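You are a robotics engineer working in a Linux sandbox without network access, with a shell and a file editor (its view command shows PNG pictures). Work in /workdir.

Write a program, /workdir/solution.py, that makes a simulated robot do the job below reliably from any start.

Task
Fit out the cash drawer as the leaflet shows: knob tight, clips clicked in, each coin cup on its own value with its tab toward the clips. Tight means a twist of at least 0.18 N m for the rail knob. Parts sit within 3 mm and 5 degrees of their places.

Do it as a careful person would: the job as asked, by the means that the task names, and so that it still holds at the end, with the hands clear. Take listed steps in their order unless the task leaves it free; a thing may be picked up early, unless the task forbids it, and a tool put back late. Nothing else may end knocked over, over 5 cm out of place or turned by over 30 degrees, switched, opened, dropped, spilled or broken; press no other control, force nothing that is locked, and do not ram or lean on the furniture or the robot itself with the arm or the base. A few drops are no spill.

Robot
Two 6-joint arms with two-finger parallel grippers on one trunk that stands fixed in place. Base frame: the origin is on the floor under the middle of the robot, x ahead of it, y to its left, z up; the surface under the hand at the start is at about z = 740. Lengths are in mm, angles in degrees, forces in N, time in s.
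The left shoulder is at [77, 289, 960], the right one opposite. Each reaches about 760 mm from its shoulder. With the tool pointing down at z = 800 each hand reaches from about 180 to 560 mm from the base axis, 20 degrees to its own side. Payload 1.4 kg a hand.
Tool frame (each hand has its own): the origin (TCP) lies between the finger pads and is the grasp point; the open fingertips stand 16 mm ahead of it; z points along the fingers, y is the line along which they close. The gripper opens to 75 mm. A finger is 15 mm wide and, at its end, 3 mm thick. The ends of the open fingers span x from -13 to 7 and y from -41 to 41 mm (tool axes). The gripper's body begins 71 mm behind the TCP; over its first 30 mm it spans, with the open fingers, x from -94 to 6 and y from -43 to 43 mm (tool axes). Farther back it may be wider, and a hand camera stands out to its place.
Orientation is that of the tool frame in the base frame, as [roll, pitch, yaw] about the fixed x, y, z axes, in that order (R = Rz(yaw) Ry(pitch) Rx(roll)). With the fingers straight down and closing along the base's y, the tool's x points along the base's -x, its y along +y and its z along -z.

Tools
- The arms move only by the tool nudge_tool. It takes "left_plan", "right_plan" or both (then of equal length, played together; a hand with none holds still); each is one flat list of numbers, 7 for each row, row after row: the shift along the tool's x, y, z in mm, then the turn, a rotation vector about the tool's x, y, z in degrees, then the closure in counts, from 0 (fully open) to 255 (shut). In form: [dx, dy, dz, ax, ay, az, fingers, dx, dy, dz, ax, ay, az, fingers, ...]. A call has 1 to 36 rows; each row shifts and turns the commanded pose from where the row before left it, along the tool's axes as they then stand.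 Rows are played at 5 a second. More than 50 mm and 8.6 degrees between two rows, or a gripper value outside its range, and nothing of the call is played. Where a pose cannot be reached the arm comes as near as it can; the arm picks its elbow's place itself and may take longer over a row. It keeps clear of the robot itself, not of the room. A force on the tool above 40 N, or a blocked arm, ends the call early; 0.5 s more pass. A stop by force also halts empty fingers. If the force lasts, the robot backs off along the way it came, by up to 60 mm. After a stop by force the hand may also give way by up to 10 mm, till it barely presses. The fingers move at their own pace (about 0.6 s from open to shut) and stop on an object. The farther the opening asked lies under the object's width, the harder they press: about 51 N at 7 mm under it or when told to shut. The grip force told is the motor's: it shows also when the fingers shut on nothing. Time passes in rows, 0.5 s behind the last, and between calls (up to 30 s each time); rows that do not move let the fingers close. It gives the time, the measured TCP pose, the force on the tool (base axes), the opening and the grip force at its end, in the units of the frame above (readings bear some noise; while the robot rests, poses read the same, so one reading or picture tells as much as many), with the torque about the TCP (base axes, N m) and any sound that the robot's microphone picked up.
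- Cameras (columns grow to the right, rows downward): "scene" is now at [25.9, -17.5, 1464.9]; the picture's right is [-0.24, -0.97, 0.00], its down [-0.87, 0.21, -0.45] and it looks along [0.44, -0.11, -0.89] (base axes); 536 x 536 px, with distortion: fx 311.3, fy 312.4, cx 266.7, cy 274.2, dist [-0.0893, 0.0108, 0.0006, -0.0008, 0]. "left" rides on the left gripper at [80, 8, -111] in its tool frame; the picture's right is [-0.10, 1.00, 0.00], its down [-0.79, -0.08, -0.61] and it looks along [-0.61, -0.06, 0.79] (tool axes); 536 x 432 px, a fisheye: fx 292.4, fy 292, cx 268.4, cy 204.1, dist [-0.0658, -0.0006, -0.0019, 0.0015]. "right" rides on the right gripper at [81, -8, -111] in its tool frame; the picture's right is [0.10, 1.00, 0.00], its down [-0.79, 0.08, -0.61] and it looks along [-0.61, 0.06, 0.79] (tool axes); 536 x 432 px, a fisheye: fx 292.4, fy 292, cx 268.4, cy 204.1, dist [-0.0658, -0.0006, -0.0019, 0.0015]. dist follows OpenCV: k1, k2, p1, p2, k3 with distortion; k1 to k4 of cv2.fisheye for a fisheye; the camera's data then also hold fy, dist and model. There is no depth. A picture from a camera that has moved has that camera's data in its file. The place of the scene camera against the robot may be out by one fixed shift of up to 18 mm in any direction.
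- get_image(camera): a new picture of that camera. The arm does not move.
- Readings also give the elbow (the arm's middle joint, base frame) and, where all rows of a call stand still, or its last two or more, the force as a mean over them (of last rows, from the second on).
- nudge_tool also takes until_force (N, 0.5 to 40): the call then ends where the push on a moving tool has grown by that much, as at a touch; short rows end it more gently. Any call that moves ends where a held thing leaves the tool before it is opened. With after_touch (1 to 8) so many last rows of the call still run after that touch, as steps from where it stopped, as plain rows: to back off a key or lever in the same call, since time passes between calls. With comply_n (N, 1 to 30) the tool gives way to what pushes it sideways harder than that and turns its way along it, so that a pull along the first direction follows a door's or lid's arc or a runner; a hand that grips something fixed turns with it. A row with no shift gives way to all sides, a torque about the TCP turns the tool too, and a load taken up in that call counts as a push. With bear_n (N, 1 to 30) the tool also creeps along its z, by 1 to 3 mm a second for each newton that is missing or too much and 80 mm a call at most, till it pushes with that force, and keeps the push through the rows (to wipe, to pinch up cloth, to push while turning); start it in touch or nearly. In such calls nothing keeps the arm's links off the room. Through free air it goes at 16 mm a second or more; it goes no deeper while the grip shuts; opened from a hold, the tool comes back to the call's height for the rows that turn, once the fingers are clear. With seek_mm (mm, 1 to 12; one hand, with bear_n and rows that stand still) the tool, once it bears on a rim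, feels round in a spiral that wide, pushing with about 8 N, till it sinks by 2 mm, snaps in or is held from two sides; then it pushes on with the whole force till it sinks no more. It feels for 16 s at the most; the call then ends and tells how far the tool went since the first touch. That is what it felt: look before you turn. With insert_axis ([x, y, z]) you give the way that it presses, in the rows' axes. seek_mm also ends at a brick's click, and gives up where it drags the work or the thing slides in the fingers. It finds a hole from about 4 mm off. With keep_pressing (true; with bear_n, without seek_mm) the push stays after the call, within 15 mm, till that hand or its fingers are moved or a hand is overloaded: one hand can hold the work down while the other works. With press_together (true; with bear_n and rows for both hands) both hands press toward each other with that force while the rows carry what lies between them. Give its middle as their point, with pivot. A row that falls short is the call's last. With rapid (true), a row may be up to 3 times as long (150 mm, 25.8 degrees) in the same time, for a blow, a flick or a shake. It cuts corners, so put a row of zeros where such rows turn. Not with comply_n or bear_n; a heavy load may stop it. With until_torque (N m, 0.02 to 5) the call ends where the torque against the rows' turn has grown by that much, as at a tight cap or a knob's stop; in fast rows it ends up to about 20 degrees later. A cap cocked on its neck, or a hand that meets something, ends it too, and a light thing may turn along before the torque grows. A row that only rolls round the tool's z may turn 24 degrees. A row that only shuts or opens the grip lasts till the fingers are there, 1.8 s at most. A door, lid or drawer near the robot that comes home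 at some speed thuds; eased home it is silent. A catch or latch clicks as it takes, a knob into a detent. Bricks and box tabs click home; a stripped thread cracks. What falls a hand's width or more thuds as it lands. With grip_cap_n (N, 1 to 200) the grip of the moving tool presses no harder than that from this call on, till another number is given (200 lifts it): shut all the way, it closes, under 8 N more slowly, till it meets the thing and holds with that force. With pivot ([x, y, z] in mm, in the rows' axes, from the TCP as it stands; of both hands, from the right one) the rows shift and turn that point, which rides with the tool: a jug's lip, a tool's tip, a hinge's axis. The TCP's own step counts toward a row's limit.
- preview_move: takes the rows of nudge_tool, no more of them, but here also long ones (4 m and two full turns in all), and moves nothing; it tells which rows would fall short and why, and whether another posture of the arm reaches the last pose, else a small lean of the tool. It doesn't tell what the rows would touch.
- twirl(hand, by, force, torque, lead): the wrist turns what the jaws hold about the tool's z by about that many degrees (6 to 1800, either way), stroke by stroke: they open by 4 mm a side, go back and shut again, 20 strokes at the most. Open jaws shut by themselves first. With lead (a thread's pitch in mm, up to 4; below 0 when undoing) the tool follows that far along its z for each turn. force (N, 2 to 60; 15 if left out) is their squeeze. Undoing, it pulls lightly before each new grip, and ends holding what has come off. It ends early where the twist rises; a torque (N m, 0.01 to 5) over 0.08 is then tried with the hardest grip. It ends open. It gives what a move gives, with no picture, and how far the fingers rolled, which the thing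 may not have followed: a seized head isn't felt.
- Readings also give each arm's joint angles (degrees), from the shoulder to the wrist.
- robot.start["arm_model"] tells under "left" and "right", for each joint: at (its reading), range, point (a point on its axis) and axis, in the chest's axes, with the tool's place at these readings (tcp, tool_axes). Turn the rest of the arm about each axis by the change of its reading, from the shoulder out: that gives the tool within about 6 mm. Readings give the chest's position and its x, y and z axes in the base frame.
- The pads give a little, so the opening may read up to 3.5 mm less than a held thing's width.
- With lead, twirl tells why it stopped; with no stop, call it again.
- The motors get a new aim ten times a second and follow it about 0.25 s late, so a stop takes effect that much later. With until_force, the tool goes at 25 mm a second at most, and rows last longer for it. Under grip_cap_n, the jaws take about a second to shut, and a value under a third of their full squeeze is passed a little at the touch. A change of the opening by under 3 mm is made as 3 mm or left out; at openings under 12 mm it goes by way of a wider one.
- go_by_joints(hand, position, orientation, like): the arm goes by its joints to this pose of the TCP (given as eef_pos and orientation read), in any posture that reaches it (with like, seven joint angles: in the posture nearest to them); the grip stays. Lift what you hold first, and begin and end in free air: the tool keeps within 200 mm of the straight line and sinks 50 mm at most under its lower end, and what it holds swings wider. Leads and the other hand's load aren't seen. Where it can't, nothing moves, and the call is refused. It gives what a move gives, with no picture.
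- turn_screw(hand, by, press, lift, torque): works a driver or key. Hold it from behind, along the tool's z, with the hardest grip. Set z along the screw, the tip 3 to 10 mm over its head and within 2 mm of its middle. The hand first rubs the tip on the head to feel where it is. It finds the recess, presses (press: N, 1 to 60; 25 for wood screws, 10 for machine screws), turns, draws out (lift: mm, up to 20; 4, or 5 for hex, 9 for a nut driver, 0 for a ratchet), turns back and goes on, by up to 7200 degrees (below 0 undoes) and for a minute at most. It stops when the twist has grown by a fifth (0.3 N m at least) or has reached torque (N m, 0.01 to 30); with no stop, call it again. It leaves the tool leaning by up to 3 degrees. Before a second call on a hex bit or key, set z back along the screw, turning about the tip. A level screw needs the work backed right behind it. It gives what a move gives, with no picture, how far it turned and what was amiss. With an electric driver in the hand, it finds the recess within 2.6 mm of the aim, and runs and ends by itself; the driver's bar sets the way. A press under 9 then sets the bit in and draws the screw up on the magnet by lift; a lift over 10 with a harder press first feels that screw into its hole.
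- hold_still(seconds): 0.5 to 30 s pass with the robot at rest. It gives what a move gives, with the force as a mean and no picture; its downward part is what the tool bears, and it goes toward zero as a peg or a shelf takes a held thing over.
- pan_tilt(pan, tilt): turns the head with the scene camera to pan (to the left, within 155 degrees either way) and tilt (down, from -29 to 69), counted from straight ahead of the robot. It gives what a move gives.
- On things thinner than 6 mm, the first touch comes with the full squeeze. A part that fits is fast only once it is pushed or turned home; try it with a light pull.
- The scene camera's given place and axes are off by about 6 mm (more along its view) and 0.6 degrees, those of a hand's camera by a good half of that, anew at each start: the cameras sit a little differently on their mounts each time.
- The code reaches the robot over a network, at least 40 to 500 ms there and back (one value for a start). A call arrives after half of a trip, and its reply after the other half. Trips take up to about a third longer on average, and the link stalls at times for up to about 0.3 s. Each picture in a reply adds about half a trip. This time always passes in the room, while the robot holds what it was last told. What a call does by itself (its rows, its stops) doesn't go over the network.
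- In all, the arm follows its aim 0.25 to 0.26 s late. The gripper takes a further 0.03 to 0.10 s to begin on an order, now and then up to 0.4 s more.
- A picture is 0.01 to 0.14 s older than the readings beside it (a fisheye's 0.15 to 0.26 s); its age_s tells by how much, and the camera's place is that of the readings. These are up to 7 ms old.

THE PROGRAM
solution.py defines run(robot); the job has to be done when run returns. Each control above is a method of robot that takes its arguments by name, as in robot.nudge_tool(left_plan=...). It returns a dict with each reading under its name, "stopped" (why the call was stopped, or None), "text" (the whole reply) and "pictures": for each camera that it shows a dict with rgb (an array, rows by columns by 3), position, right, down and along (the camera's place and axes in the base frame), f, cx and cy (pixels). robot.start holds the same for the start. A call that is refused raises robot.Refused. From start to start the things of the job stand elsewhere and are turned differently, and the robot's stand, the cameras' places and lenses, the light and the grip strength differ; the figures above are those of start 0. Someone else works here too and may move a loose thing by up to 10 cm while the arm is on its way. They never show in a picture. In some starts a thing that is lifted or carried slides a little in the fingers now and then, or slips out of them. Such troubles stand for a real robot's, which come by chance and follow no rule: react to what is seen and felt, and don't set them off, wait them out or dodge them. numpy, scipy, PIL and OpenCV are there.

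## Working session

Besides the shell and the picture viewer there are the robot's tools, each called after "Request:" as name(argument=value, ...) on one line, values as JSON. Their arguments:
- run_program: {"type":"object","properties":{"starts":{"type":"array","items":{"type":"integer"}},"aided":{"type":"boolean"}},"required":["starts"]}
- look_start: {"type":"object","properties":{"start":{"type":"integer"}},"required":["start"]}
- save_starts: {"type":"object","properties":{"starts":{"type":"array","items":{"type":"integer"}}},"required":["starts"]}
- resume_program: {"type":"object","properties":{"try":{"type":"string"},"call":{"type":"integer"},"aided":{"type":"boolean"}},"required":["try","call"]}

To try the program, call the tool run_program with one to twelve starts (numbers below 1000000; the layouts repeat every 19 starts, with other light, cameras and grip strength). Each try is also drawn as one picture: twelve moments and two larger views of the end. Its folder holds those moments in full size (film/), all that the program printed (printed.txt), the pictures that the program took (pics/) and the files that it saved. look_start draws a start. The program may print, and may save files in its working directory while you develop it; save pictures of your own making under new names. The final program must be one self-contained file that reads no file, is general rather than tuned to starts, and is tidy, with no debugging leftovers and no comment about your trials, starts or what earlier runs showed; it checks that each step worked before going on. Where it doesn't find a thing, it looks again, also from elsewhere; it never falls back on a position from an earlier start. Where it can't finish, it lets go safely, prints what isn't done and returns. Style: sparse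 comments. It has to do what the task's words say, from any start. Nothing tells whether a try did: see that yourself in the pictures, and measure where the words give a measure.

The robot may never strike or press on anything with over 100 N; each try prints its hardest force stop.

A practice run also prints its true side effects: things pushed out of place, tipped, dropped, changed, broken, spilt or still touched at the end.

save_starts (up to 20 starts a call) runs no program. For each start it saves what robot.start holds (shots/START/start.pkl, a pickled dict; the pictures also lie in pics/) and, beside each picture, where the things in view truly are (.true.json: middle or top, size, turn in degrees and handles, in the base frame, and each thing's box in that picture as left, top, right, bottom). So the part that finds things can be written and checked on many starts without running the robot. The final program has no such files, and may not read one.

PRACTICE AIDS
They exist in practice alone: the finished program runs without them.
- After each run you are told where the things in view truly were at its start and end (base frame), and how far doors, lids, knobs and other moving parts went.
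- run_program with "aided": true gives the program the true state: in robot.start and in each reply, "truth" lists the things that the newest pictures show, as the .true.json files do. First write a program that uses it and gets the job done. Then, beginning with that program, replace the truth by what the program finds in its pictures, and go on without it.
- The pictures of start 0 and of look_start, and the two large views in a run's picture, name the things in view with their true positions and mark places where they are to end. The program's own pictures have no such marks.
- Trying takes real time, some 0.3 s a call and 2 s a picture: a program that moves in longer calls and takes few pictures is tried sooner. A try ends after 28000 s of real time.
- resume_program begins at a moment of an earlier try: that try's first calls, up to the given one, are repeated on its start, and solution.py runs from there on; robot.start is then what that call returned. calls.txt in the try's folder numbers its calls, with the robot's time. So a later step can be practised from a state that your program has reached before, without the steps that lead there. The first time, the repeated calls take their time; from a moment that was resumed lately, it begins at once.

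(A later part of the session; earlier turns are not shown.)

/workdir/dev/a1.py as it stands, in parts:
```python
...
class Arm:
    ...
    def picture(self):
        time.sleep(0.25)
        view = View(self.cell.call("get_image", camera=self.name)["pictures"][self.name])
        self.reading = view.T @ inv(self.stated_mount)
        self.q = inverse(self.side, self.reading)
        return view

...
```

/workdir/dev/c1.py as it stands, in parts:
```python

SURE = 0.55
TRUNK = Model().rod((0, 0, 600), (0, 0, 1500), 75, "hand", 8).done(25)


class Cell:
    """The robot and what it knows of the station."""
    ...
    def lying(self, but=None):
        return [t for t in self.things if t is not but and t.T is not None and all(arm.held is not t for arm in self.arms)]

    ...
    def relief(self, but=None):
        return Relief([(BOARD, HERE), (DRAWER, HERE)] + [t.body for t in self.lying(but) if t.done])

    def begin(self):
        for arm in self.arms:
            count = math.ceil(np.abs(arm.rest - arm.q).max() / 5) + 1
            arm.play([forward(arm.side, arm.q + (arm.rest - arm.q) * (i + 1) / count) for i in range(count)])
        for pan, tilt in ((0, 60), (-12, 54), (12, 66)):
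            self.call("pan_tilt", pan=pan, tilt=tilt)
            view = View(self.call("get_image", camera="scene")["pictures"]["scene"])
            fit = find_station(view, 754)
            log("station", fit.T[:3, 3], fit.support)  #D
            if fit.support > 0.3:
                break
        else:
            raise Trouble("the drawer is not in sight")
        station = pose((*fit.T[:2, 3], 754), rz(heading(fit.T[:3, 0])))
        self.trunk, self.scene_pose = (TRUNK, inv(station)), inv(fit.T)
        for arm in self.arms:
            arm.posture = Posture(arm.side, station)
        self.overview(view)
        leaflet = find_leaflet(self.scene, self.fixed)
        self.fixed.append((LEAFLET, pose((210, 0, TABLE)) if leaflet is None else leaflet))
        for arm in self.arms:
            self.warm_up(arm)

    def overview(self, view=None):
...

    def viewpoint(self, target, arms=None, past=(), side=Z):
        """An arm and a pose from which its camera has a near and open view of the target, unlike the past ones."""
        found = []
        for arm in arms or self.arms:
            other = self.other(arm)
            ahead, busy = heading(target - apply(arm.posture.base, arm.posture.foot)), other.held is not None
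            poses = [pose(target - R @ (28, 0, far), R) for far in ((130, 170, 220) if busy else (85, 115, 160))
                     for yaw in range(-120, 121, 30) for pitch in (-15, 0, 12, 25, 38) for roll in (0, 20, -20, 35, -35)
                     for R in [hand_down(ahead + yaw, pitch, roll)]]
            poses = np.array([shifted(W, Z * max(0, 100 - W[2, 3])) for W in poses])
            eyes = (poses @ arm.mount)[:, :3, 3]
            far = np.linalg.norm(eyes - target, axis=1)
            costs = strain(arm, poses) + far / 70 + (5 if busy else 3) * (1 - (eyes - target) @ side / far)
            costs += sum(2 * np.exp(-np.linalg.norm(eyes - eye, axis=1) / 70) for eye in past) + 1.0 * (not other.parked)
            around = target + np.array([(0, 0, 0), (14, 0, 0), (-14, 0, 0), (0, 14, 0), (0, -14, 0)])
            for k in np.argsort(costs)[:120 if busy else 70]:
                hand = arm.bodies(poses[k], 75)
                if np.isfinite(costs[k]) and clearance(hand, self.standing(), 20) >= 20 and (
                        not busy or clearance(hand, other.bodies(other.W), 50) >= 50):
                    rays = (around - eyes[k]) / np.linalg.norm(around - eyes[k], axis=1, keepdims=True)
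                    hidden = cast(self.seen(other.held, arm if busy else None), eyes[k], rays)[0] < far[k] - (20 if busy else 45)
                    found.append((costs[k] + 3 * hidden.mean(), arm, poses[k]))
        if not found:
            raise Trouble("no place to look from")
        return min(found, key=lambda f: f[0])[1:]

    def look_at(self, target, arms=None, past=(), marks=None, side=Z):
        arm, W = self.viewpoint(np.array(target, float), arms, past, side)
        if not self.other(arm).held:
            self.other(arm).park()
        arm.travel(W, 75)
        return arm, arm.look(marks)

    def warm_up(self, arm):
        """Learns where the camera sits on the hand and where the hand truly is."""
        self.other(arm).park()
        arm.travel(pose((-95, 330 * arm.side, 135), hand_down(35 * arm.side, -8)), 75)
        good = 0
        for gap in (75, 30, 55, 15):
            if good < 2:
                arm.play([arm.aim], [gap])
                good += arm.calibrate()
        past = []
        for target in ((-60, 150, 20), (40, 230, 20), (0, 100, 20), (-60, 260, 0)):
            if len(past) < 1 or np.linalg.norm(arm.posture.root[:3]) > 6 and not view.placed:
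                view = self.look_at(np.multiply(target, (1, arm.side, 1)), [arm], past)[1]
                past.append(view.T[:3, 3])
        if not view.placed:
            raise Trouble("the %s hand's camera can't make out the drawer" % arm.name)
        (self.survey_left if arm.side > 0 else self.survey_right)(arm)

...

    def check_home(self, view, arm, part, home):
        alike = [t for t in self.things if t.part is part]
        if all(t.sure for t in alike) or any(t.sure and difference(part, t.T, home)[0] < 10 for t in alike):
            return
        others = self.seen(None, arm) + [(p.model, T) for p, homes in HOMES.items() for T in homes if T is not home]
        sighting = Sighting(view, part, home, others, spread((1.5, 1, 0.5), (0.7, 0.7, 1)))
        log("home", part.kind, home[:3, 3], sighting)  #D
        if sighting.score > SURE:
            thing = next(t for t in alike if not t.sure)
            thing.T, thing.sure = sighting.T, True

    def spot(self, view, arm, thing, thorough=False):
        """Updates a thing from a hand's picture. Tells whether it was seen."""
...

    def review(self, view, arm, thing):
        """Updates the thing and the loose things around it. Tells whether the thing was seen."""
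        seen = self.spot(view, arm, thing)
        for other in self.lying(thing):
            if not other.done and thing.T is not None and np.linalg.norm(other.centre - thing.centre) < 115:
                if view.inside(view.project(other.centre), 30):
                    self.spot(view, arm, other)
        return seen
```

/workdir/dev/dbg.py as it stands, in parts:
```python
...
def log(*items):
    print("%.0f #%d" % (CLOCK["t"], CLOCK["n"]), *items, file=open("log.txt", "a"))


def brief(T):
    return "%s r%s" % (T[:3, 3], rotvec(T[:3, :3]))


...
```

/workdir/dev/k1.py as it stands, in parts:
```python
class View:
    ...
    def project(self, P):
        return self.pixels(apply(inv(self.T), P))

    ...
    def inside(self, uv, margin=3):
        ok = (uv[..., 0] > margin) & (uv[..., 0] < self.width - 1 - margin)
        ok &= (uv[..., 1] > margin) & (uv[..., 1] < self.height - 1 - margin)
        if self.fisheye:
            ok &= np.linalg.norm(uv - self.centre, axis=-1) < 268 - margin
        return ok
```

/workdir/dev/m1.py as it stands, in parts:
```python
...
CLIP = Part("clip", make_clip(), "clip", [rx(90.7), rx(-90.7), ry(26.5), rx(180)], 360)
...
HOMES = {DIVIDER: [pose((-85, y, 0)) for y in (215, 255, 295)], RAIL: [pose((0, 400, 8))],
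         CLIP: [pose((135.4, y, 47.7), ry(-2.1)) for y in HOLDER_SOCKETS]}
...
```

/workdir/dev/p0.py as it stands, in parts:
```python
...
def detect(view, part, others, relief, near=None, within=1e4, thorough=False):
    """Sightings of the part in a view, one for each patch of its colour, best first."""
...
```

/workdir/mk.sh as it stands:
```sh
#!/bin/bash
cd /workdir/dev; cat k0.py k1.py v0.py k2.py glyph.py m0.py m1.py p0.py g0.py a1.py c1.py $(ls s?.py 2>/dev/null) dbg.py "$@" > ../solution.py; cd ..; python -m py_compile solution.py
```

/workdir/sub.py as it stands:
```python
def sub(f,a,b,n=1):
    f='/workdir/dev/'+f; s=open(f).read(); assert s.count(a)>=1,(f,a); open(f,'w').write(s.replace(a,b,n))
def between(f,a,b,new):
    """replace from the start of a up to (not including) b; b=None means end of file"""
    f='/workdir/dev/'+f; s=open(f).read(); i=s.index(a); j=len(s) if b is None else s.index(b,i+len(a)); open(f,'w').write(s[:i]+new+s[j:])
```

```bash
cd /workdir && ls runs/008_start0/pics runs/015_start3/pics | head -60; head -60 runs/015_start3/log.txt; cat runs/015_start3/calls.txt | head -30
```

```text
runs/008_start0/pics:
000_left.json
000_left.png
000_right.json
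000_right.png
000_scene.json
000_scene.png
047_left.json
047_left.png
053_left.json
053_left.png
059_left.json
059_left.png
064_left.json
064_left.png

runs/015_start3/pics:
029_right.json
029_right.png
033_left.json
033_left.png
040_left.json
040_left.png
042_right.json
042_right.png
045_left.json
045_left.png
055_left.json
055_left.png
059_left.json
059_left.png
066_left.json
066_left.png
068_right.json
068_right.png
071_left.json
071_left.png
082_left.json
082_left.png
086_left.json
086_left.png
092_left.json
092_left.png
095_right.json
095_right.png
097_left.json
097_left.png
105_left.json
105_left.png
109_left.json
109_left.png
115_left.json
115_left.png
117_left.json
117_left.png
125_left.json
125_left.png
0 #23 ===== divider
0 #23 <left c0.66 tilt37 tip[ 1.8  0.  17.1] y[-0.  1. -0.] gap20> <left c0.72 tilt38 tip[ 1.8  0.  17.1] y[0. 1. 0.] gap20>
39 #26 look left [-93.2 218.1  74.7] fix [-1.5  1.2  0.6 -0.1  0.1  0.4] sup 0.67 765 True
39 #26 track divider <0.92 sup0.76 n131 col0.86 bl0.07 sh0.99 [-85.  215.2  -0.1] r[ 0.1 -0.1  0.2]>
39 #26 track divider <0.84 sup0.72 n170 col0.85 bl0.13 sh0.97 [-84.5 255.2  -0.1] r[-0.2 -0.   0.2]>
39 #26 track divider <0.64 sup0.73 n179 col0.55 bl0.21 sh0.96 [-85.8 295.6  -0.1] r[0.4 0.  0.2]>
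40 #27 approach 13 [ 1.1 -2.  -0.5  0.1 -0.4  0.4]
41 #28 approach 0 [-1.7  0.2 -1.3  0.2 -0.1  0.3]
43 #30 closed 2.9 3.9
47 #32 look left [ 26.5 -70.6  87.7] fix [-1.8  0.2 -2.8 -0.1  0.2  0.3] sup 0.73 488 True
47 #32 held <0.79 sup0.57 n98 col0.96 bl0.14 sh0.89 [ 35.9 -70.5  62. ] r[ 0.8  0.3 -0.4]> change [0.  0.  0.1] [0.2 0.1 0. ]
52 #34 look right [ -42.2 -206.3  240.6] fix [-0.7  0.1  0.8 -0.  -0.9  0. ] sup 0.80 494 True
52 #34 side <0.82 sup0.81 n97 col0.81 bl0.22 sh0.84 [ 34.6 -70.3  61.4] r[ 0.7  0.3 -0.2]> change [-1.1  0.4 -0.6] [ 0.2 -0.   0.2]
54 #35 go 49 [-2.8  0.   0. ] is [-3.6  3.9 49.9] F [-1.9  1.7  1.1] M [ 1.5 -0.3  0.1] gap 2.9
54 #36 look left [ 30.1 -70.6  83.1] fix [ 1.3  0.7  0.8 -0.1 -0.   0.2] sup 0.70 525 True
54 #36 held <0.80 sup0.61 n101 col0.92 bl0.13 sh0.89 [ 35.5 -70.7  53.8] r[ 0.5  0.5 -0.4]> change [-0.   0.1  0.3] [ 0.1  0.3 -0.1]
55 #37 go 42 [-2.8  0.   0. ] is [-3.9  0.2 42.4] F [-4.8  7.5  0. ] M [0.4 0.7 0. ] gap 2.9
56 #38 go 33.0 [-2.8  0.   0. ] is [-3.7 -2.  31.3] F [ 4.7 -6.7 -0.2] M [ 0.7  1.  -1.1] gap 2.9
58 #39 go 27.0 [0.9 0.  0. ] is [-0.1 -0.4 31.8] F [ 2.1 -3.5 10.5] M [1.7 6.3 0.2] gap 2.9
59 #40 go 27.0 [ 1.   0.4 -0.4] is [-0.1 -0.8 28.2] F [-0.6 -1.2  2.3] M [0.6 0.1 0.6] gap 2.9
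61 #41 go -3 [ 1.   0.4 -0.4] is [-0.2 -0.3 -1.6] F [-0.4 -2.3  5.3] M [0.3 3.2 1.1] gap 2.9
63 #44 look left [ 31.7 -75.   71.1] fix [ 0.4  0.2 -0.2 -0.1 -0.4  0. ] sup 0.57 601 True
63 #44 track divider <0.99 sup0.86 n78 col0.92 bl0.11 sh0.74 [ 46.1 -77.6  -0. ] r[-0.  -0.1 -0.3]>
63 #44 True (8.186224262532535, 0.33041063420709454)
63 #44 ===== divider
63 #44 <left c0.28 tilt23 tip[ 1.1 -0.  16.7] y[-0.  1.  0.] gap20> <left c0.36 tilt22 tip[ 1.1  0.  16.7] y[0. 1. 0.] gap20>
72 #47 look left [-87.9 257.1  75.5] fix [ 0.3 -0.4 -0.5  0.   0.   0.2] sup 0.70 751 True
72 #47 track divider <0.98 sup0.85 n138 col0.85 bl0.07 sh1.00 [-84.7 255.6  -0.1] r[ 0.5 -0.1 -0.1]>
72 #47 track divider <0.91 sup0.77 n190 col0.89 bl0.12 sh1.00 [-85.1 295.5  -0.1] r[-0.2  0.1  0.1]>
72 #47 track knob <0.92 sup0.75 n66 col0.94 bl0.12 sh1.00 [-37.4 356.5  -0. ] r[-0.  -0.   0.9]>
74 #48 approach 13 [ 1.7 -0.9 -1.5  0.2 -0.2 -0. ]
74 #49 approach 0 [-0.4 -0.1  0.8  0.1  0.1  0. ]
75 #50 closed 3.2 3.9
79 #52 look left [31.5  0.6 91.8] fix [ 1.1  0.1 -0.1 -0.1 -0.   0.3] sup 0.78 676 True
79 #52 held <0.86 sup0.79 n107 col0.92 bl0.23 sh0.84 [35.4  0.7 61.7] r[ 0.5  0.1 -0.3]> change [0.1 0.1 0.1] [ 0.3  0.  -0.1]
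84 #54 look right [ -20.3 -144.   236.7] fix [-1.1 -0.2 -0.6  0.1 -0.2  0. ] sup 0.83 575 True
84 #54 side <1.00 sup0.84 n106 col0.94 bl0.10 sh0.86 [34.9  1.  61.9] r[ 0.3 -0.1 -0.1]> change [-0.4  0.5  0.2] [ 0.2 -0.2  0.1]
85 #55 go 49 [-2.8  0.   0. ] is [-4.2  1.5 47.9] F [ 5.1 -5.   0.2] M [1.  0.2 0.3] gap 2.9
85 #56 look left [31.3  1.4 81.7] fix [ 0.1 -0.   0.5 -0.1  0.   0.1] sup 0.75 691 True
85 #56 held <0.82 sup0.75 n107 col0.87 bl0.21 sh0.84 [35.6  1.7 51.6] r[ 0.4  0.4 -0.1]> change [ 0.1 -0.1  0.1] [0.1 0.2 0. ]
87 #57 go 42 [-2.8  0.   0. ] is [-2.  -0.7 44.7] F [ 1.6 -1.5  2.1] M [0.7 0.3 0. ] gap 2.9
88 #58 go 33.0 [-2.8  0.   0. ] is [-3.7 -1.  33.6] F [-0.6 -0.4  1.3] M [0.5 0.3 0.2] gap 2.9
90 #59 go 27.0 [0.9 0.  0. ] is [ 0.  -0.5 31.5] F [ 4.  -3.1  9.7] M [1.9 5.7 0.3] gap 2.9
91 #60 go 27.0 [ 0.9  0.4 -0.4] is [-0.1 -0.7 30.9] F [ 5.5 -4.5  9.1] M [2.  5.8 0.1] gap 2.9
92 #61 go 27.0 [ 1.   0.8 -0.7] is [-0.1 -0.5 28.5] F [0.  0.4 2.4] M [0.9 0.7 0.1] gap 2.9
94 #62 go -3 [ 1.   0.8 -0.7] is [-0.5 -0.2 -0.6] F [-3.1  2.9  5.2] M [ 0.1 -1.   0.3] gap 2.9
96 #65 look left [32.7  1.  72.8] fix [-0.9 -1.   0.9 -0.1 -0.  -0.1] sup 0.68 767 True
96 #65 track divider <1.07 sup0.91 n104 col0.97 bl0.10 sh0.84 [42.5 -1.1 -0. ] r[-0.  -0.1 -0.6]>
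96 #65 True (5.286514291903343, 0.5717940974783866)
96 #65 ===== divider
96 #65 <left c0.07 tilt7 tip[ 0.4 -0.  16.5] y[-0.  1.  0.] gap20> <left c0.15 tilt8 tip[ 0.4  0.  16.5] y[0. 1. 0.] gap20>
105 #68 look left [-86.  295.6  78.9] fix [ 0.8 -1.2 -0.2 -0.  -0.1 -0.3] sup 0.65 748 True
105 #68 track divider <0.99 sup0.84 n137 col0.85 bl0.05 sh0.99 [-84.9 295.4  -0. ] r[ 0.2  0.  -0.1]>
105 #68 track knob <1.03 sup0.85 n59 col0.98 bl0.10 sh1.00 [-37.3 356.2  -0. ] r[-0.  -0.   0.8]>
106 #69 approach 13 [ 0.9 -1.1 -2.4 -0.  -0.2 -0.3]
107 #70 approach 0 [0.3 0.5 1.  0.  0.2 0. ]
108 #71 closed 3.2 3.9
112 #73 look left [33.4 75.7 91.1] fix [ 0.9  0.3  0.2 -0.1 -0.   0.2] sup 0.79 741 True
112 #73 held <0.81 sup0.90 n102 col0.88 bl0.38 sh0.79 [35.3 75.7 59.6] r[ 0.3 -0.3 -0.6]> change [0.1 0.  0. ] [ 0.1 -0.1 -0.1]
115 #75 look right [  8.  -55.  262.1] fix [ 0.5  0.4  0.3 -0.  -0.1  0. ] sup 0.83 170 True
1 3.6 s nudge_tool
2 5.2 s nudge_tool
3 6.4 s pan_tilt
4 6.5 s get_image
5 8.8 s nudge_tool
6 9.6 s nudge_tool
7 9.9 s get_image
8 11.3 s nudge_tool
9 11.6 s get_image
10 14.4 s nudge_tool
11 14.7 s get_image
12 17.0 s nudge_tool
13 17.3 s get_image
14 21.2 s nudge_tool
15 21.6 s get_image
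16 25.5 s nudge_tool
17 26.9 s nudge_tool
18 27.7 s nudge_tool
19 28.1 s get_image
20 29.4 s nudge_tool
21 29.7 s get_image
22 32.1 s nudge_tool
23 32.5 s get_image
24 35.5 s nudge_tool
25 38.6 s nudge_tool
26 39.0 s get_image
27 40.3 s nudge_tool
28 41.1 s nudge_tool
29 42.0 s nudge_tool
30 43.0 s nudge_tool
```

```bash
cd /workdir && python - <<'E'
from sub import *
sub('c1.py','''        for arm in self.arms:
            self.warm_up(arm)
''','''        for arm in self.arms:
            self.warm_up(arm)
            if arm.side > 0:
                self.check_stock(arm)
        for thing in self.things[::-1]:
            self.glimpse(thing)
        for thing in self.things[::-1]:
            self.find(thing)
''')
between('c1.py','''        (self.survey_left if arm.side > 0''','''    def check_home''','''
    def check_stock(self, arm):
        """Looks for the parts that come in holders."""
        stock = [(part.model, T) for part, homes in HOMES.items() for T in homes]
        for target in ((-70, 290, 15), (90, 290, 25)):
            view = self.look_at(target, [arm], (), self.fixed[:2] + stock)[1]
            for part, homes in HOMES.items():
                for home in homes:
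                    self.check_home(view, arm, part, home)
            for thing in [self.knob] + self.clips * (target[0] > 0):
                if not thing.sure and not self.spot(view, arm, thing) and thing.part is CLIP:
                    break

''')
between('c1.py','''    def review(self''',None,'''    def review(self, view, arm, thing):
        """Updates the thing and the loose things around it. Tells whether the thing was seen."""
        seen = self.spot(view, arm, thing)
        for other in self.lying(thing):
            if not other.done and thing.T is not None and view.inside(view.project(other.centre), 30):
                if np.linalg.norm(other.centre - thing.centre) < (115 if other.sure else 170):
                    self.spot(view, arm, other)
        return seen

    def glimpse(self, thing):
        """Takes the rough place of a thing that is not known from the scene camera's last picture."""
        if not thing.sure:
            others = self.fixed + [t.body for t in self.lying(thing)]
            found = detect(self.scene, thing.part, others, self.relief(thing))[:1]
            log("glimpse", thing.name, *found)  #D
            thing.T = found[0].T if found and found[0].score > 0.3 else None

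    def approach(self, thing, looks):
        """Looks at where the thing is believed to be, from several sides if need be."""
        past = []
        while thing.T is not None and len(past) < looks:
            arm, view = self.look_at(thing.centre, None, past)
            past.append(view.T[:3, 3])
            if self.review(view, arm, thing) or len(past) > 1 and self.spot(view, arm, thing, True):
                return True
        return False

    def find(self, thing):
        """Tells whether the thing's pose is known, after a search with all cameras if need be."""
        last = thing.centre if thing.T is not None else np.array(USUAL[thing.part.kind])
        if thing.sure or self.approach(thing, 2):
            return True
        if thing.T is not None:
            self.overview()
            self.glimpse(thing)
            if self.approach(thing, 2):
                return True
        for target in sorted(SWEEP, key=lambda p: np.linalg.norm(p - last)):
            try:
                arm, view = self.look_at(target, far=(150, 190))
            except Trouble:
                continue
            for found in detect(view, thing.part, self.seen(thing, arm), self.relief(thing))[:2]:
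                log("sweep", thing.name, found)  #D
                thing.T = found.T
                if found.score > 0.35 and self.approach(thing, 2):
                    return True
        thing.T = None
        return False
''')
sub('c1.py','''SURE = 0.55
''','''SURE = 0.55
USUAL = {"divider": (-85, 255, 0), "rail": (0, 400, 0), "knob": (-60, 345, 0), "clip": (180, 200, 0), "cup": (0, -330, 0)}
SWEEP = np.array([(x, y, 0) for x in (-110, 175) for y in (-470, -280, -90, 90, 280, 470)], float)
''')
sub('c1.py','''    def viewpoint(self, target, arms=None, past=(), side=Z):''','''    def viewpoint(self, target, arms, past, side, ranges):''')
sub('c1.py','''for far in ((130, 170, 220) if busy else (85, 115, 160))''','''for far in ((130, 170, 220) if busy else ranges)''')
sub('c1.py','''    def look_at(self, target, arms=None, past=(), marks=None, side=Z):
        arm, W = self.viewpoint(np.array(target, float), arms, past, side)''','''    def look_at(self, target, arms=None, past=(), marks=None, side=Z, ranges=(85, 115, 160)):
        arm, W = self.viewpoint(np.array(target, float), arms, past, side, ranges)''')
sub('c1.py','far=(150, 190)','ranges=(150, 190)')
E
cat > dev/e8.py <<'E'


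def run(robot):
    cell = Cell(robot)
    cell.begin()
    cell.overview()
    for t in cell.things:
        log("THING", t.name, t.sure, t.T is not None and brief(t.T))
E
./mk.sh e8.py
```

```text
(no output)
```

Request:
run_program(starts=[0,4,10,12], aided=true)

```text
start 0: the program ran to its end; ended at 204 s after 76 calls; force stops 0; side effects: none; picture: runs/022_start0/film.png
truly, at the start (base frame, mm): note divider middle [290.0, 75.0, 774.0], turned -90.0 degrees; note divider middle [290.0, 115.0, 774.0], turned -90.0 degrees; note divider middle [290.0, 155.0, 774.0], turned -90.0 degrees; clip rail middle [375.0, 260.0, 767.0], turned 0.0 degrees; coin cup middle [522.0, -579.0, 778.0], turned -105.0 degrees; coin cup middle [334.0, -622.0, 763.0], turned -179.0 degrees; coin cup middle [427.0, -503.0, 780.0], turned 66.0 degrees; coin cup middle [255.0, -375.0, 780.0], turned -90.0 degrees; coin cup middle [331.0, -403.0, 780.0], turned -17.0 degrees; coin cup middle [524.0, -355.0, 780.0], turned -64.0 degrees; coin cup middle [255.0, -480.0, 780.0], turned -90.0 degrees; coin cup middle [420.0, -404.0, 780.0], turned 83.0 degrees; rail knob middle [285.0, 205.0, 767.0], turned -90.0 degrees; note clip middle [475.0, 204.0, 787.0], turned -90.0 degrees; note clip middle [474.0, 160.0, 787.0], turned -90.0 degrees; note clip middle [475.0, 116.0, 787.0], turned -90.0 degrees
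truly, at the end (base frame, mm): note divider middle [290.0, 75.0, 774.0], turned -90.0 degrees; note divider middle [290.0, 115.0, 774.0], turned -90.0 degrees; note divider middle [290.0, 155.0, 774.0], turned -90.0 degrees; clip rail middle [375.0, 260.0, 767.0], turned 0.0 degrees; coin cup middle [522.0, -579.0, 778.0], turned -105.0 degrees; coin cup middle [334.0, -622.0, 763.0], turned -179.0 degrees; coin cup middle [427.0, -503.0, 780.0], turned 66.0 degrees; coin cup middle [255.0, -375.0, 780.0], turned -90.0 degrees; coin cup middle [331.0, -403.0, 780.0], turned -17.0 degrees; coin cup middle [524.0, -355.0, 780.0], turned -64.0 degrees; coin cup middle [255.0, -480.0, 780.0], turned -90.0 degrees; coin cup middle [420.0, -404.0, 780.0], turned 83.0 degrees; rail knob middle [285.0, 205.0, 767.0], turned -90.0 degrees; note clip middle [475.0, 204.0, 787.0], turned -90.0 degrees; note clip middle [474.0, 160.0, 787.0], turned -90.0 degrees; note clip middle [475.0, 116.0, 787.0], turned -90.0 degrees

start 4: the program ran to its end; ended at 144 s after 54 calls; force stops 0; side effects: none; picture: runs/022_start4/film.png
truly, at the start (base frame, mm): note divider middle [340.0, 175.0, 774.0], turned -90.0 degrees; note divider middle [340.0, 215.0, 774.0], turned -90.0 degrees; note divider middle [340.0, 255.0, 774.0], turned -90.0 degrees; clip rail middle [425.0, 360.0, 767.0], turned 0.0 degrees; coin cup middle [389.0, -486.0, 776.0], turned -116.0 degrees; coin cup middle [377.0, -253.0, 780.0], turned -104.0 degrees; coin cup middle [586.0, -387.0, 780.0], turned 118.0 degrees; coin cup middle [305.0, -275.0, 780.0], turned -90.0 degrees; coin cup middle [436.0, -359.0, 780.0], turned 14.0 degrees; coin cup middle [566.0, -308.0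, 780.0], turned -179.0 degrees; coin cup middle [305.0, -380.0, 780.0], turned -90.0 degrees; coin cup middle [465.0, -275.0, 780.0], turned -90.0 degrees; rail knob middle [335.0, 305.0, 767.0], turned -90.0 degrees; note clip middle [525.0, 304.0, 787.0], turned -90.0 degrees; note clip middle [524.0, 260.0, 787.0], turned -90.0 degrees; note clip middle [604.0, 4.0, 759.0], turned 26.0 degrees
truly, at the end (base frame, mm): note divider middle [340.0, 175.0, 774.0], turned -90.0 degrees; note divider middle [340.0, 215.0, 774.0], turned -90.0 degrees; note divider middle [340.0, 255.0, 774.0], turned -90.0 degrees; clip rail middle [425.0, 360.0, 767.0], turned 0.0 degrees; coin cup middle [389.0, -486.0, 776.0], turned -116.0 degrees; coin cup middle [377.0, -253.0, 780.0], turned -104.0 degrees; coin cup middle [586.0, -387.0, 780.0], turned 118.0 degrees; coin cup middle [305.0, -275.0, 780.0], turned -90.0 degrees; coin cup middle [436.0, -359.0, 780.0], turned 14.0 degrees; coin cup middle [566.0, -308.0, 780.0], turned -179.0 degrees; coin cup middle [305.0, -380.0, 780.0], turned -90.0 degrees; coin cup middle [465.0, -275.0, 780.0], turned -90.0 degrees; rail knob middle [335.0, 305.0, 767.0], turned -90.0 degrees; note clip middle [525.0, 304.0, 787.0], turned -90.0 degrees; note clip middle [524.0, 260.0, 787.0], turned -90.0 degrees; note clip middle [604.0, 4.0, 759.0], turned 26.0 degrees

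start 10: the program ran to its end; ended at 136 s after 44 calls; force stops 0; side effects: none; picture: runs/022_start10/film.png
truly, at the start (base frame, mm): note divider middle [340.0, 275.0, 774.0], turned -90.0 degrees; note divider middle [340.0, 315.0, 774.0], turned -90.0 degrees; note divider middle [340.0, 355.0, 774.0], turned -90.0 degrees; clip rail middle [425.0, 460.0, 767.0], turned 0.0 degrees; coin cup middle [461.0, -381.0, 778.0], turned -95.0 degrees; coin cup middle [402.0, -189.0, 780.0], turned 89.0 degrees; coin cup middle [473.0, -274.0, 780.0], turned 111.0 degrees; coin cup middle [305.0, -175.0, 780.0], turned -90.0 degrees; coin cup middle [558.0, -324.0, 780.0], turned 1.0 degrees; coin cup middle [580.0, -155.0, 780.0], turned -52.0 degrees; coin cup middle [298.0, -266.0, 780.0], turned 119.0 degrees; coin cup middle [465.0, -175.0, 780.0], turned -90.0 degrees; rail knob middle [335.0, 405.0, 767.0], turned -90.0 degrees; note clip middle [525.0, 404.0, 787.0], turned -90.0 degrees; note clip middle [564.0, 239.0, 760.0], turned -74.0 degrees; note clip middle [479.0, 294.0, 764.0], turned 135.0 degrees
truly, at the end (base frame, mm): note divider middle [340.0, 275.0, 774.0], turned -90.0 degrees; note divider middle [340.0, 315.0, 774.0], turned -90.0 degrees; note divider middle [340.0, 355.0, 774.0], turned -90.0 degrees; clip rail middle [425.0, 460.0, 767.0], turned 0.0 degrees; coin cup middle [461.0, -381.0, 778.0], turned -95.0 degrees; coin cup middle [402.0, -189.0, 780.0], turned 89.0 degrees; coin cup middle [473.0, -274.0, 780.0], turned 111.0 degrees; coin cup middle [305.0, -175.0, 780.0], turned -90.0 degrees; coin cup middle [558.0, -324.0, 780.0], turned 1.0 degrees; coin cup middle [580.0, -155.0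, 780.0], turned -52.0 degrees; coin cup middle [298.0, -266.0, 780.0], turned 119.0 degrees; coin cup middle [465.0, -175.0, 780.0], turned -90.0 degrees; rail knob middle [335.0, 405.0, 767.0], turned -90.0 degrees; note clip middle [525.0, 404.0, 787.0], turned -90.0 degrees; note clip middle [564.0, 239.0, 760.0], turned -74.0 degrees; note clip middle [479.0, 294.0, 764.0], turned 135.0 degrees

start 12: the program ran to its end; ended at 74 s after 33 calls; force stops 0; side effects: none; picture: runs/022_start12/film.png
truly, at the start (base frame, mm): note divider middle [290.0, 275.0, 774.0], turned -90.0 degrees; note divider middle [290.0, 315.0, 774.0], turned -90.0 degrees; note divider middle [290.0, 355.0, 774.0], turned -90.0 degrees; clip rail middle [375.0, 460.0, 767.0], turned 0.0 degrees; coin cup middle [526.0, -371.0, 780.0], turned -32.0 degrees; coin cup middle [289.0, -164.0, 780.0], turned -44.0 degrees; coin cup middle [514.0, -274.0, 780.0], turned 58.0 degrees; coin cup middle [255.0, -270.0, 780.0], turned 24.0 degrees; coin cup middle [399.0, -324.0, 780.0], turned 51.0 degrees; coin cup middle [503.0, -142.0, 780.0], turned 24.0 degrees; coin cup middle [260.0, -385.0, 777.0], turned 30.0 degrees; coin cup middle [415.0, -175.0, 780.0], turned -90.0 degrees; rail knob middle [593.0, 205.0, 753.0], turned -42.0 degrees; note clip middle [475.0, 404.0, 787.0], turned -90.0 degrees; note clip middle [474.0, 360.0, 787.0], turned -90.0 degrees; note clip middle [475.0, 316.0, 787.0], turned -90.0 degrees
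truly, at the end (base frame, mm): note divider middle [290.0, 275.0, 774.0], turned -90.0 degrees; note divider middle [290.0, 315.0, 774.0], turned -90.0 degrees; note divider middle [290.0, 355.0, 774.0], turned -90.0 degrees; clip rail middle [375.0, 460.0, 767.0], turned 0.0 degrees; coin cup middle [526.0, -371.0, 780.0], turned -32.0 degrees; coin cup middle [289.0, -164.0, 780.0], turned -44.0 degrees; coin cup middle [514.0, -274.0, 780.0], turned 58.0 degrees; coin cup middle [255.0, -270.0, 780.0], turned 24.0 degrees; coin cup middle [399.0, -324.0, 780.0], turned 51.0 degrees; coin cup middle [503.0, -142.0, 780.0], turned 24.0 degrees; coin cup middle [260.0, -385.0, 777.0], turned 30.0 degrees; coin cup middle [415.0, -175.0, 780.0], turned -90.0 degrees; rail knob middle [593.0, 205.0, 753.0], turned -42.0 degrees; note clip middle [475.0, 404.0, 787.0], turned -90.0 degrees; note clip middle [474.0, 360.0, 787.0], turned -90.0 degrees; note clip middle [475.0, 316.0, 787.0], turned -90.0 degrees
```

```bash
cd /workdir; cut -c1-190 runs/022_start0/log.txt | head -120
```

```text
9 #4 station [ 369.5 -138.   772.2] 0.658710469068798
13 #7 mount left [-0.1  0.4  1.4  0.6  0.2 -0.1] 0.7539826365928971 224
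15 #9 mount left [ 0.3  0.7  1.5  0.1 -0.4  0.2] 0.6084935823582954 177
19 #11 look left [-40.7 126.8 106.4] fix [ 3.  -2.8  4.9 -1.3 -0.4  1.5] sup 0.75 900 True
22 #13 look left [-45.7 275.7  99.9] fix [ 1.6 -1.5  1.2 -0.3 -0.2 -0.1] sup 0.69 900 True
22 #13 home divider [-85. 215.   0.] <0.87 sup0.92 n130 col0.59 bl0.12 sh0.95 [-84.6 214.5  -0.4] r[-0.3  0.3 -0.3]>
22 #13 home divider [-85. 255.   0.] <0.91 sup0.88 n171 col0.75 bl0.12 sh0.98 [-84.6 254.7  -0.3] r[-0.2  0.3 -0.2]>
22 #13 home divider [-85. 295.   0.] <0.92 sup0.82 n196 col0.81 bl0.11 sh0.99 [-84.5 295.   -0.2] r[ 0.1  0.1 -0.1]>
22 #13 home rail [  0. 400.   8.] <0.73 sup0.71 n285 col0.66 bl0.15 sh0.59 [  0.1 399.8   7.9] r[ 0.1 -0.1  0.1]>
22 #13 home clip [135.4 212.   47.7] <-0.00 sup0.01 n52 col0.00 bl0.01 sh0.32 [135.3 211.9  47.7] r[-0.  -2.1  0. ]>
22 #13 home clip [135.4 256.   47.7] <0.96 sup0.86 n78 col0.94 bl0.06 sh0.35 [135.4 255.8  47.7] r[ 0.1 -2.1 -0.1]>
22 #13 home clip [135.4 300.   47.7] <-0.00 sup0.00 n0 col0.00 bl1.00 sh0.00 [135.4 300.   47.7] r[ 0.  -2.1  0. ]>
22 #13 home clip [135.4 344.   47.7] <1.00 sup0.88 n121 col0.88 bl0.06 sh0.44 [135.4 343.9  47.7] r[ 0.1 -2.1 -0.3]>
22 #13 detect knob <1.06 sup0.90 n53 col1.00 bl0.12 sh1.00 [-89.6 345.1  -0. ] r[-0.   0.   0.1]>
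25 #15 look left [ 96.6 260.7 110.5] fix [ 1.4 -0.  -0.9  0.1 -0.1  0.1] sup 0.57 900 True
25 #15 home clip [135.4 212.   47.7] <-0.09 sup0.16 n200 col0.00 bl0.28 sh0.98 [132.  211.1  47.9] r[-0.1 -2.5 -0.8]>
25 #15 home clip [135.4 300.   47.7] <0.84 sup0.68 n226 col0.86 bl0.10 sh1.00 [135.3 300.1  47.6] r[ 0.2 -2.   0.1]>
25 #15 detect clip
31 #19 mount right [-0.6 -0.7  1.1  0.1  0.1 -0.2] 0.6862603321934432 225
33 #21 mount right [ 0.5  0.1  1.6  0.1 -0.4 -0. ] 0.5911830075578716 183
36 #23 look right [ -33. -149.  106.] fix [ 2.4 -1.8  5.2  0.9 -0.3 -3.2] sup 0.83 900 True
36 #23 glimpse purple cup <0.89 sup0.68 n88 col0.95 bl0.10 sh1.00 [  45.8 -263.3    0. ] r[ -0.1   0.  172.4]>
36 #23 glimpse yellow cup <0.78 sup0.67 n88 col0.82 bl0.15 sh1.00 [-112.8 -332.1    9. ] r[  30.3   -0.5 -164.1]>
36 #23 glimpse green cup <0.92 sup0.76 n81 col0.92 bl0.11 sh1.00 [ 150.3 -215.9    0. ] r[-0.  -0.  26.8]>
36 #23 glimpse orange cup <0.84 sup0.72 n87 col0.83 bl0.12 sh1.00 [ -44.4 -261.3    0. ] r[ 0.   0.  72.9]>
36 #23 glimpse blue cup <0.72 sup0.72 n97 col0.62 bl0.14 sh1.00 [-120.  -232.2   -0. ] r[   0.     0.  -178.6]>
36 #23 glimpse red cup <0.94 sup0.76 n80 col0.97 bl0.12 sh1.00 [  53.3 -363.7    0. ] r[ -0.   -0.  156.9]>
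36 #23 glimpse grey cup <0.48 sup0.57 n67 col0.63 bl0.34 sh1.00 [ -39.9 -464.3   -1.4] r[ 11.9 -25.  112.5]>
36 #23 glimpse white cup <0.85 sup0.60 n71 col0.95 bl0.08 sh1.00 [ 152.2 -436.5   -1.7] r[ 18.8   1.8 -12.7]>
36 #23 glimpse clip <0.50 sup0.40 n45 col0.66 bl0.17 sh0.75 [-104.1 -239.4   21. ] r[-64.2  77.8 -76.9]>
46 #25 look right [  72.  -272.8  111.4] fix [-1.1  1.1  0.7 -0.1  0.1  0.1] sup 0.80 277 True
46 #25 detect purple cup <0.89 sup0.71 n333 col1.00 bl0.17 sh1.00 [  44.9 -263.9    0.1] r[  0.3   0.2 173.5]>
46 #25 detect red cup <0.96 sup0.79 n301 col0.98 bl0.13 sh1.00 [  51.9 -362.7   -0.2] r[  0.   -0.3 156.3]>
46 #25 detect green cup <0.82 sup0.67 n222 col0.97 bl0.19 sh0.70 [ 148.7 -214.9   -0.1] r[ 0.  -0.2 26.5]>
51 #27 look right [-102.9 -350.7  117.2] fix [-0.9 -1.5  2.  -0.2 -0.2 -0. ] sup 0.86 207 True
51 #27 detect yellow cup <0.91 sup0.82 n290 col0.79 bl0.10 sh1.00 [-119.3 -338.5    1.4] r[1.5 0.4 0.3]>
51 #27 detect grey cup <0.94 sup0.84 n69 col0.79 bl0.07 sh0.82 [ -40.  -456.6    9.2] r[ 68.3  69.9 -68.3]>
51 #27 detect orange cup <0.87 sup0.76 n293 col0.86 bl0.15 sh1.00 [ -42.7 -262.2   -0.4] r[ 0.3 -0.  73.1]>
56 #29 look right [ -73.6 -249.8  100.6] fix [ 0.8  0.9  0.7  0.1  0.2 -0.1] sup 0.87 710 True
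56 #29 detect blue cup <0.70 sup0.62 n319 col0.77 bl0.18 sh1.00 [-120.1 -235.3    0.4] r[-0.2  0.6 -0.2]>
56 #29 detect clip
56 #29 track orange cup <0.76 sup0.72 n294 col0.77 bl0.18 sh1.00 [ -43.9 -263.6   -0. ] r[-0.3  0.5 72.1]>
56 #29 track yellow cup <0.69 sup0.70 n287 col0.60 bl0.15 sh1.00 [-120.1 -340.1    0. ] r[ 0.2  0.4 -0. ]>
62 #31 look right [ 154.1 -395.1  101.1] fix [ 1.1 -2.5  1.  -0.1 -0.1  0.2] sup 0.74 143 True
62 #31 detect white cup <0.82 sup0.78 n316 col0.75 bl0.16 sh1.00 [ 146.9 -427.5   -0.6] r[ 20.7   3.1 -13.8]>
68 #33 look right [ -84.2 -207.7  106.2] fix [ 0.5  1.  -0.2  0.  -0.1  0.1] sup 0.89 900 True
68 #33 detect clip
68 #33 track blue cup <0.68 sup0.66 n296 col0.61 bl0.14 sh1.00 [-119.9 -234.7    0.1] r[0.  0.3 0.2]>
68 #33 track orange cup <0.87 sup0.76 n190 col0.87 bl0.14 sh0.84 [ -43.7 -262.8   -0.2] r[-0.   0.1 73.3]>
74 #35 look right [-119.1 -174.3  106.1] fix [-0.7 -1.  -1.7  0.1  0.2 -0. ] sup 0.89 670 True
74 #35 detect clip
74 #35 track blue cup <0.72 sup0.67 n275 col0.76 bl0.19 sh0.99 [-120.  -235.4    0.1] r[-0.1 -0.1 -0. ]>
74 #35 detect clip
79 #37 glimpse clip
80 #39 look right [ -88.  -294.1  149.2] fix [ 0.2  0.1  0.  -0.2 -0.  -0.1] sup 0.90 498 True
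84 #41 look right [-91.4 -69.7 149.3] fix [ 0.3 -1.4  0.2  0.1 -0.2 -0.2] sup 0.87 900 True
88 #43 look right [ -83.5 -469.4  148.6] fix [ 0.2 -0.6  0.1 -0.1  0.1  0. ] sup 0.75 361 True
93 #45 look right [-92.4 110.3 149.1] fix [-0.6  0.1  0.7  0.2 -0.1 -0. ] sup 0.86 839 True
97 #47 look right [ 158.  -217.6  138.2] fix [-0.2 -0.5  0.9 -0.  -0.1 -0.4] sup 0.62 193 True
100 #49 look right [135.9 -37.2 136.2] fix [-0.4 -0.9 -0.9  0.1  0.2  0.1] sup 0.64 503 True
103 #51 look right [ 145.5 -420.5  141.7] fix [-0.8 -0.4  0.2  0.   0.1  0.1] sup 0.73 159 True
107 #53 look right [116.9  91.1 138.8] fix [-0.2 -1.1 -0.4 -0.   0.1 -0.1] sup 0.76 612 True
114 #55 look right [-69.7 224.8 137.5] fix [-2.6  0.1  0.1 -0.   0.4  0.1] sup 0.66 374 True
122 #57 look right [ 91.9 242.9 124.1] fix [-1.9 -0.7 -0.1  0.1  0.   0.1] sup 0.50 294 True
122 #57 sweep clip <0.61 sup0.63 n86 col0.62 bl0.21 sh0.75 [ 64.1 443.3   0.4] r[  22.8 -137.4 -108.8]>
131 #60 look left [126.6 424.3 101.4] fix [ 0.3 -0.4 -0.3  0.2 -0.1 -0. ] sup 0.52 320 True
131 #60 detect clip <0.51 sup0.32 n97 col0.83 bl0.19 sh0.80 [ 66.3 450.1  -5.2] r[ 91.4 -27.3 -25.1]>
131 #60 track clip <0.72 sup0.64 n149 col0.85 bl0.08 sh0.23 [135.3 344.1  47.8] r[-0.1 -2.5 -0.3]>
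138 #62 look left [100.8 465.3  99.6] fix [-2.1  3.8  1.7  0.3 -0.2  0. ] sup 0.76 80 True
138 #62 detect clip <0.44 sup0.29 n122 col0.70 bl0.16 sh0.55 [ 58.  439.2   3.4] r[-114.9 -138.6   -0. ]>
138 #62 track rail <0.79 sup0.92 n285 col0.66 bl0.28 sh0.88 [  1.  393.9   7.5] r[0.1 0.6 0. ]>
138 #62 detect clip <0.50 sup0.32 n108 col0.74 bl0.14 sh0.59 [ 60.8 438.9   5.4] r[-105.3 -123.1   10.9]>
151 #64 look left [-81.9 474.8 150.2] fix [ 1.4 -1.  -1.1 -0.2  0.2 -0.3] sup 0.55 318 True
151 #64 sweep clip <0.42 sup0.32 n108 col0.65 bl0.18 sh0.72 [ 67.2 446.6   3.4] r[ 31.8 177.1   0. ]>
155 #66 look left [127.  419.4 103.7] fix [-0.2 -2.1 -0.5  0.  -0.  -0.1] sup 0.52 329 True
155 #66 detect clip <0.47 sup0.15 n134 col0.88 bl0.11 sh0.66 [ 59.2 448.9   8.3] r[ 108.1 -125.9   21.4]>
155 #66 track clip <0.68 sup0.66 n157 col0.71 bl0.11 sh0.32 [135.3 343.6  47.8] r[-0.3 -2.6 -0.2]>
161 #68 look left [101.  461.  102.4] fix [-0.3  0.8 -0.1  0.1 -0.1  0.1] sup 0.69 89 True
161 #68 detect clip <0.40 sup0.19 n136 col0.72 bl0.13 sh0.57 [ 57.4 441.1   3.4] r[-137.8 -115.8   -0.1]>
161 #68 track rail <0.78 sup0.94 n283 col0.65 bl0.31 sh0.89 [  0.7 393.8   7.7] r[0.2 0.4 0. ]>
161 #68 detect clip <0.53 sup0.32 n100 col0.80 bl0.13 sh0.62 [ 58.8 437.    8.7] r[-111.5 -126.1  -27. ]>
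177 #70 look left [147.2 409.6 136.1] fix [ 1.5  1.8 -0.6  0.1 -0.4 -0. ] sup 0.16 188 False
177 #70 look left [147.2 409.6 136.1] fix [ 4.7  5.6  0.7  0.  -0.1 -0.2] sup 0.57 195 True
177 #70 sweep clip <0.47 sup0.29 n81 col0.74 bl0.15 sh0.75 [ 58.4 436.7  -4.7] r[-12.5  24.5  53.1]>
183 #72 look left [ 65.3 403.5 101.1] fix [-6.  -0.4  1.6 -0.5  0.2 -0.1] sup 0.55 257 True
183 #72 detect clip <0.42 sup0.22 n145 col0.73 bl0.14 sh0.69 [ 61.1 443.7   3.4] r[  22.1 -178.6    0. ]>
183 #72 track rail <0.95 sup0.89 n210 col0.91 bl0.20 sh0.61 [ -0.2 393.5   7.8] r[0.5 0.8 0.3]>
183 #72 track clip <0.79 sup0.65 n126 col0.79 bl0.09 sh0.60 [134.9 338.9  47.8] r[ 0.  -2.2  0.1]>
189 #74 look left [ 34.7 412.8 100.9] fix [-2.5 -0.2 -1.4  0.1  0.2 -0. ] sup 0.29 50 False
189 #74 detect clip <0.28 sup0.16 n153 col0.64 bl0.21 sh0.73 [ 59.8 438.6   3.4] r[-65.2 167.7  -0. ]>
189 #74 track rail <0.72 sup0.85 n489 col0.66 bl0.31 sh1.00 [ -2.1 391.4   4.4] r[0.2 0.4 0.4]>
189 #74 track clip <0.89 sup0.70 n241 col0.89 bl0.08 sh0.92 [133.9 336.8  43.6] r[ 1.  -2.   0.8]>
189 #74 detect clip <0.34 sup0.15 n135 col0.72 bl0.17 sh0.65 [ 58.9 436.5   4.9] r[-59.7 156.8  26.2]>
204 #76 THING divider True [-84.6 214.5  -0.4] r[-0.3  0.3 -0.3]
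204 #76 THING divider True [-84.6 254.7  -0.3] r[-0.2  0.3 -0.2]
204 #76 THING divider True [-84.5 295.   -0.2] r[ 0.1  0.1 -0.1]
204 #76 THING rail True [ -2.1 391.4   4.4] r[0.2 0.4 0.4]
204 #76 THING knob True [-89.6 345.1  -0. ] r[-0.   0.   0.1]
204 #76 THING clip True [135.4 255.8  47.7] r[ 0.1 -2.1 -0.1]
204 #76 THING clip True [133.9 336.8  43.6] r[ 1.  -2.   0.8]
204 #76 THING clip True [135.3 300.1  47.6] r[ 0.2 -2.   0.1]
204 #76 THING clip False False
204 #76 THING white cup True [ 146.9 -427.5   -0.6] r[ 20.7   3.1 -13.8]
204 #76 THING grey cup True [ -40.  -456.6    9.2] r[ 68.3  69.9 -68.3]
204 #76 THING red cup True [  51.9 -362.7   -0.2] r[  0.   -0.3 156.3]
204 #76 THING blue cup True [-120.  -235.4    0.1] r[-0.1 -0.1 -0. ]
204 #76 THING orange cup True [ -43.7 -262.8   -0.2] r[-0.   0.1 73.3]
204 #76 THING green cup True [ 148.7 -214.9   -0.1] r[ 0.  -0.2 26.5]
204 #76 THING yellow cup True [-120.1 -340.1    0. ] r[ 0.2  0.4 -0. ]
204 #76 THING purple cup True [  44.9 -263.9    0.1] r[  0.3   0.2 173.5]
```

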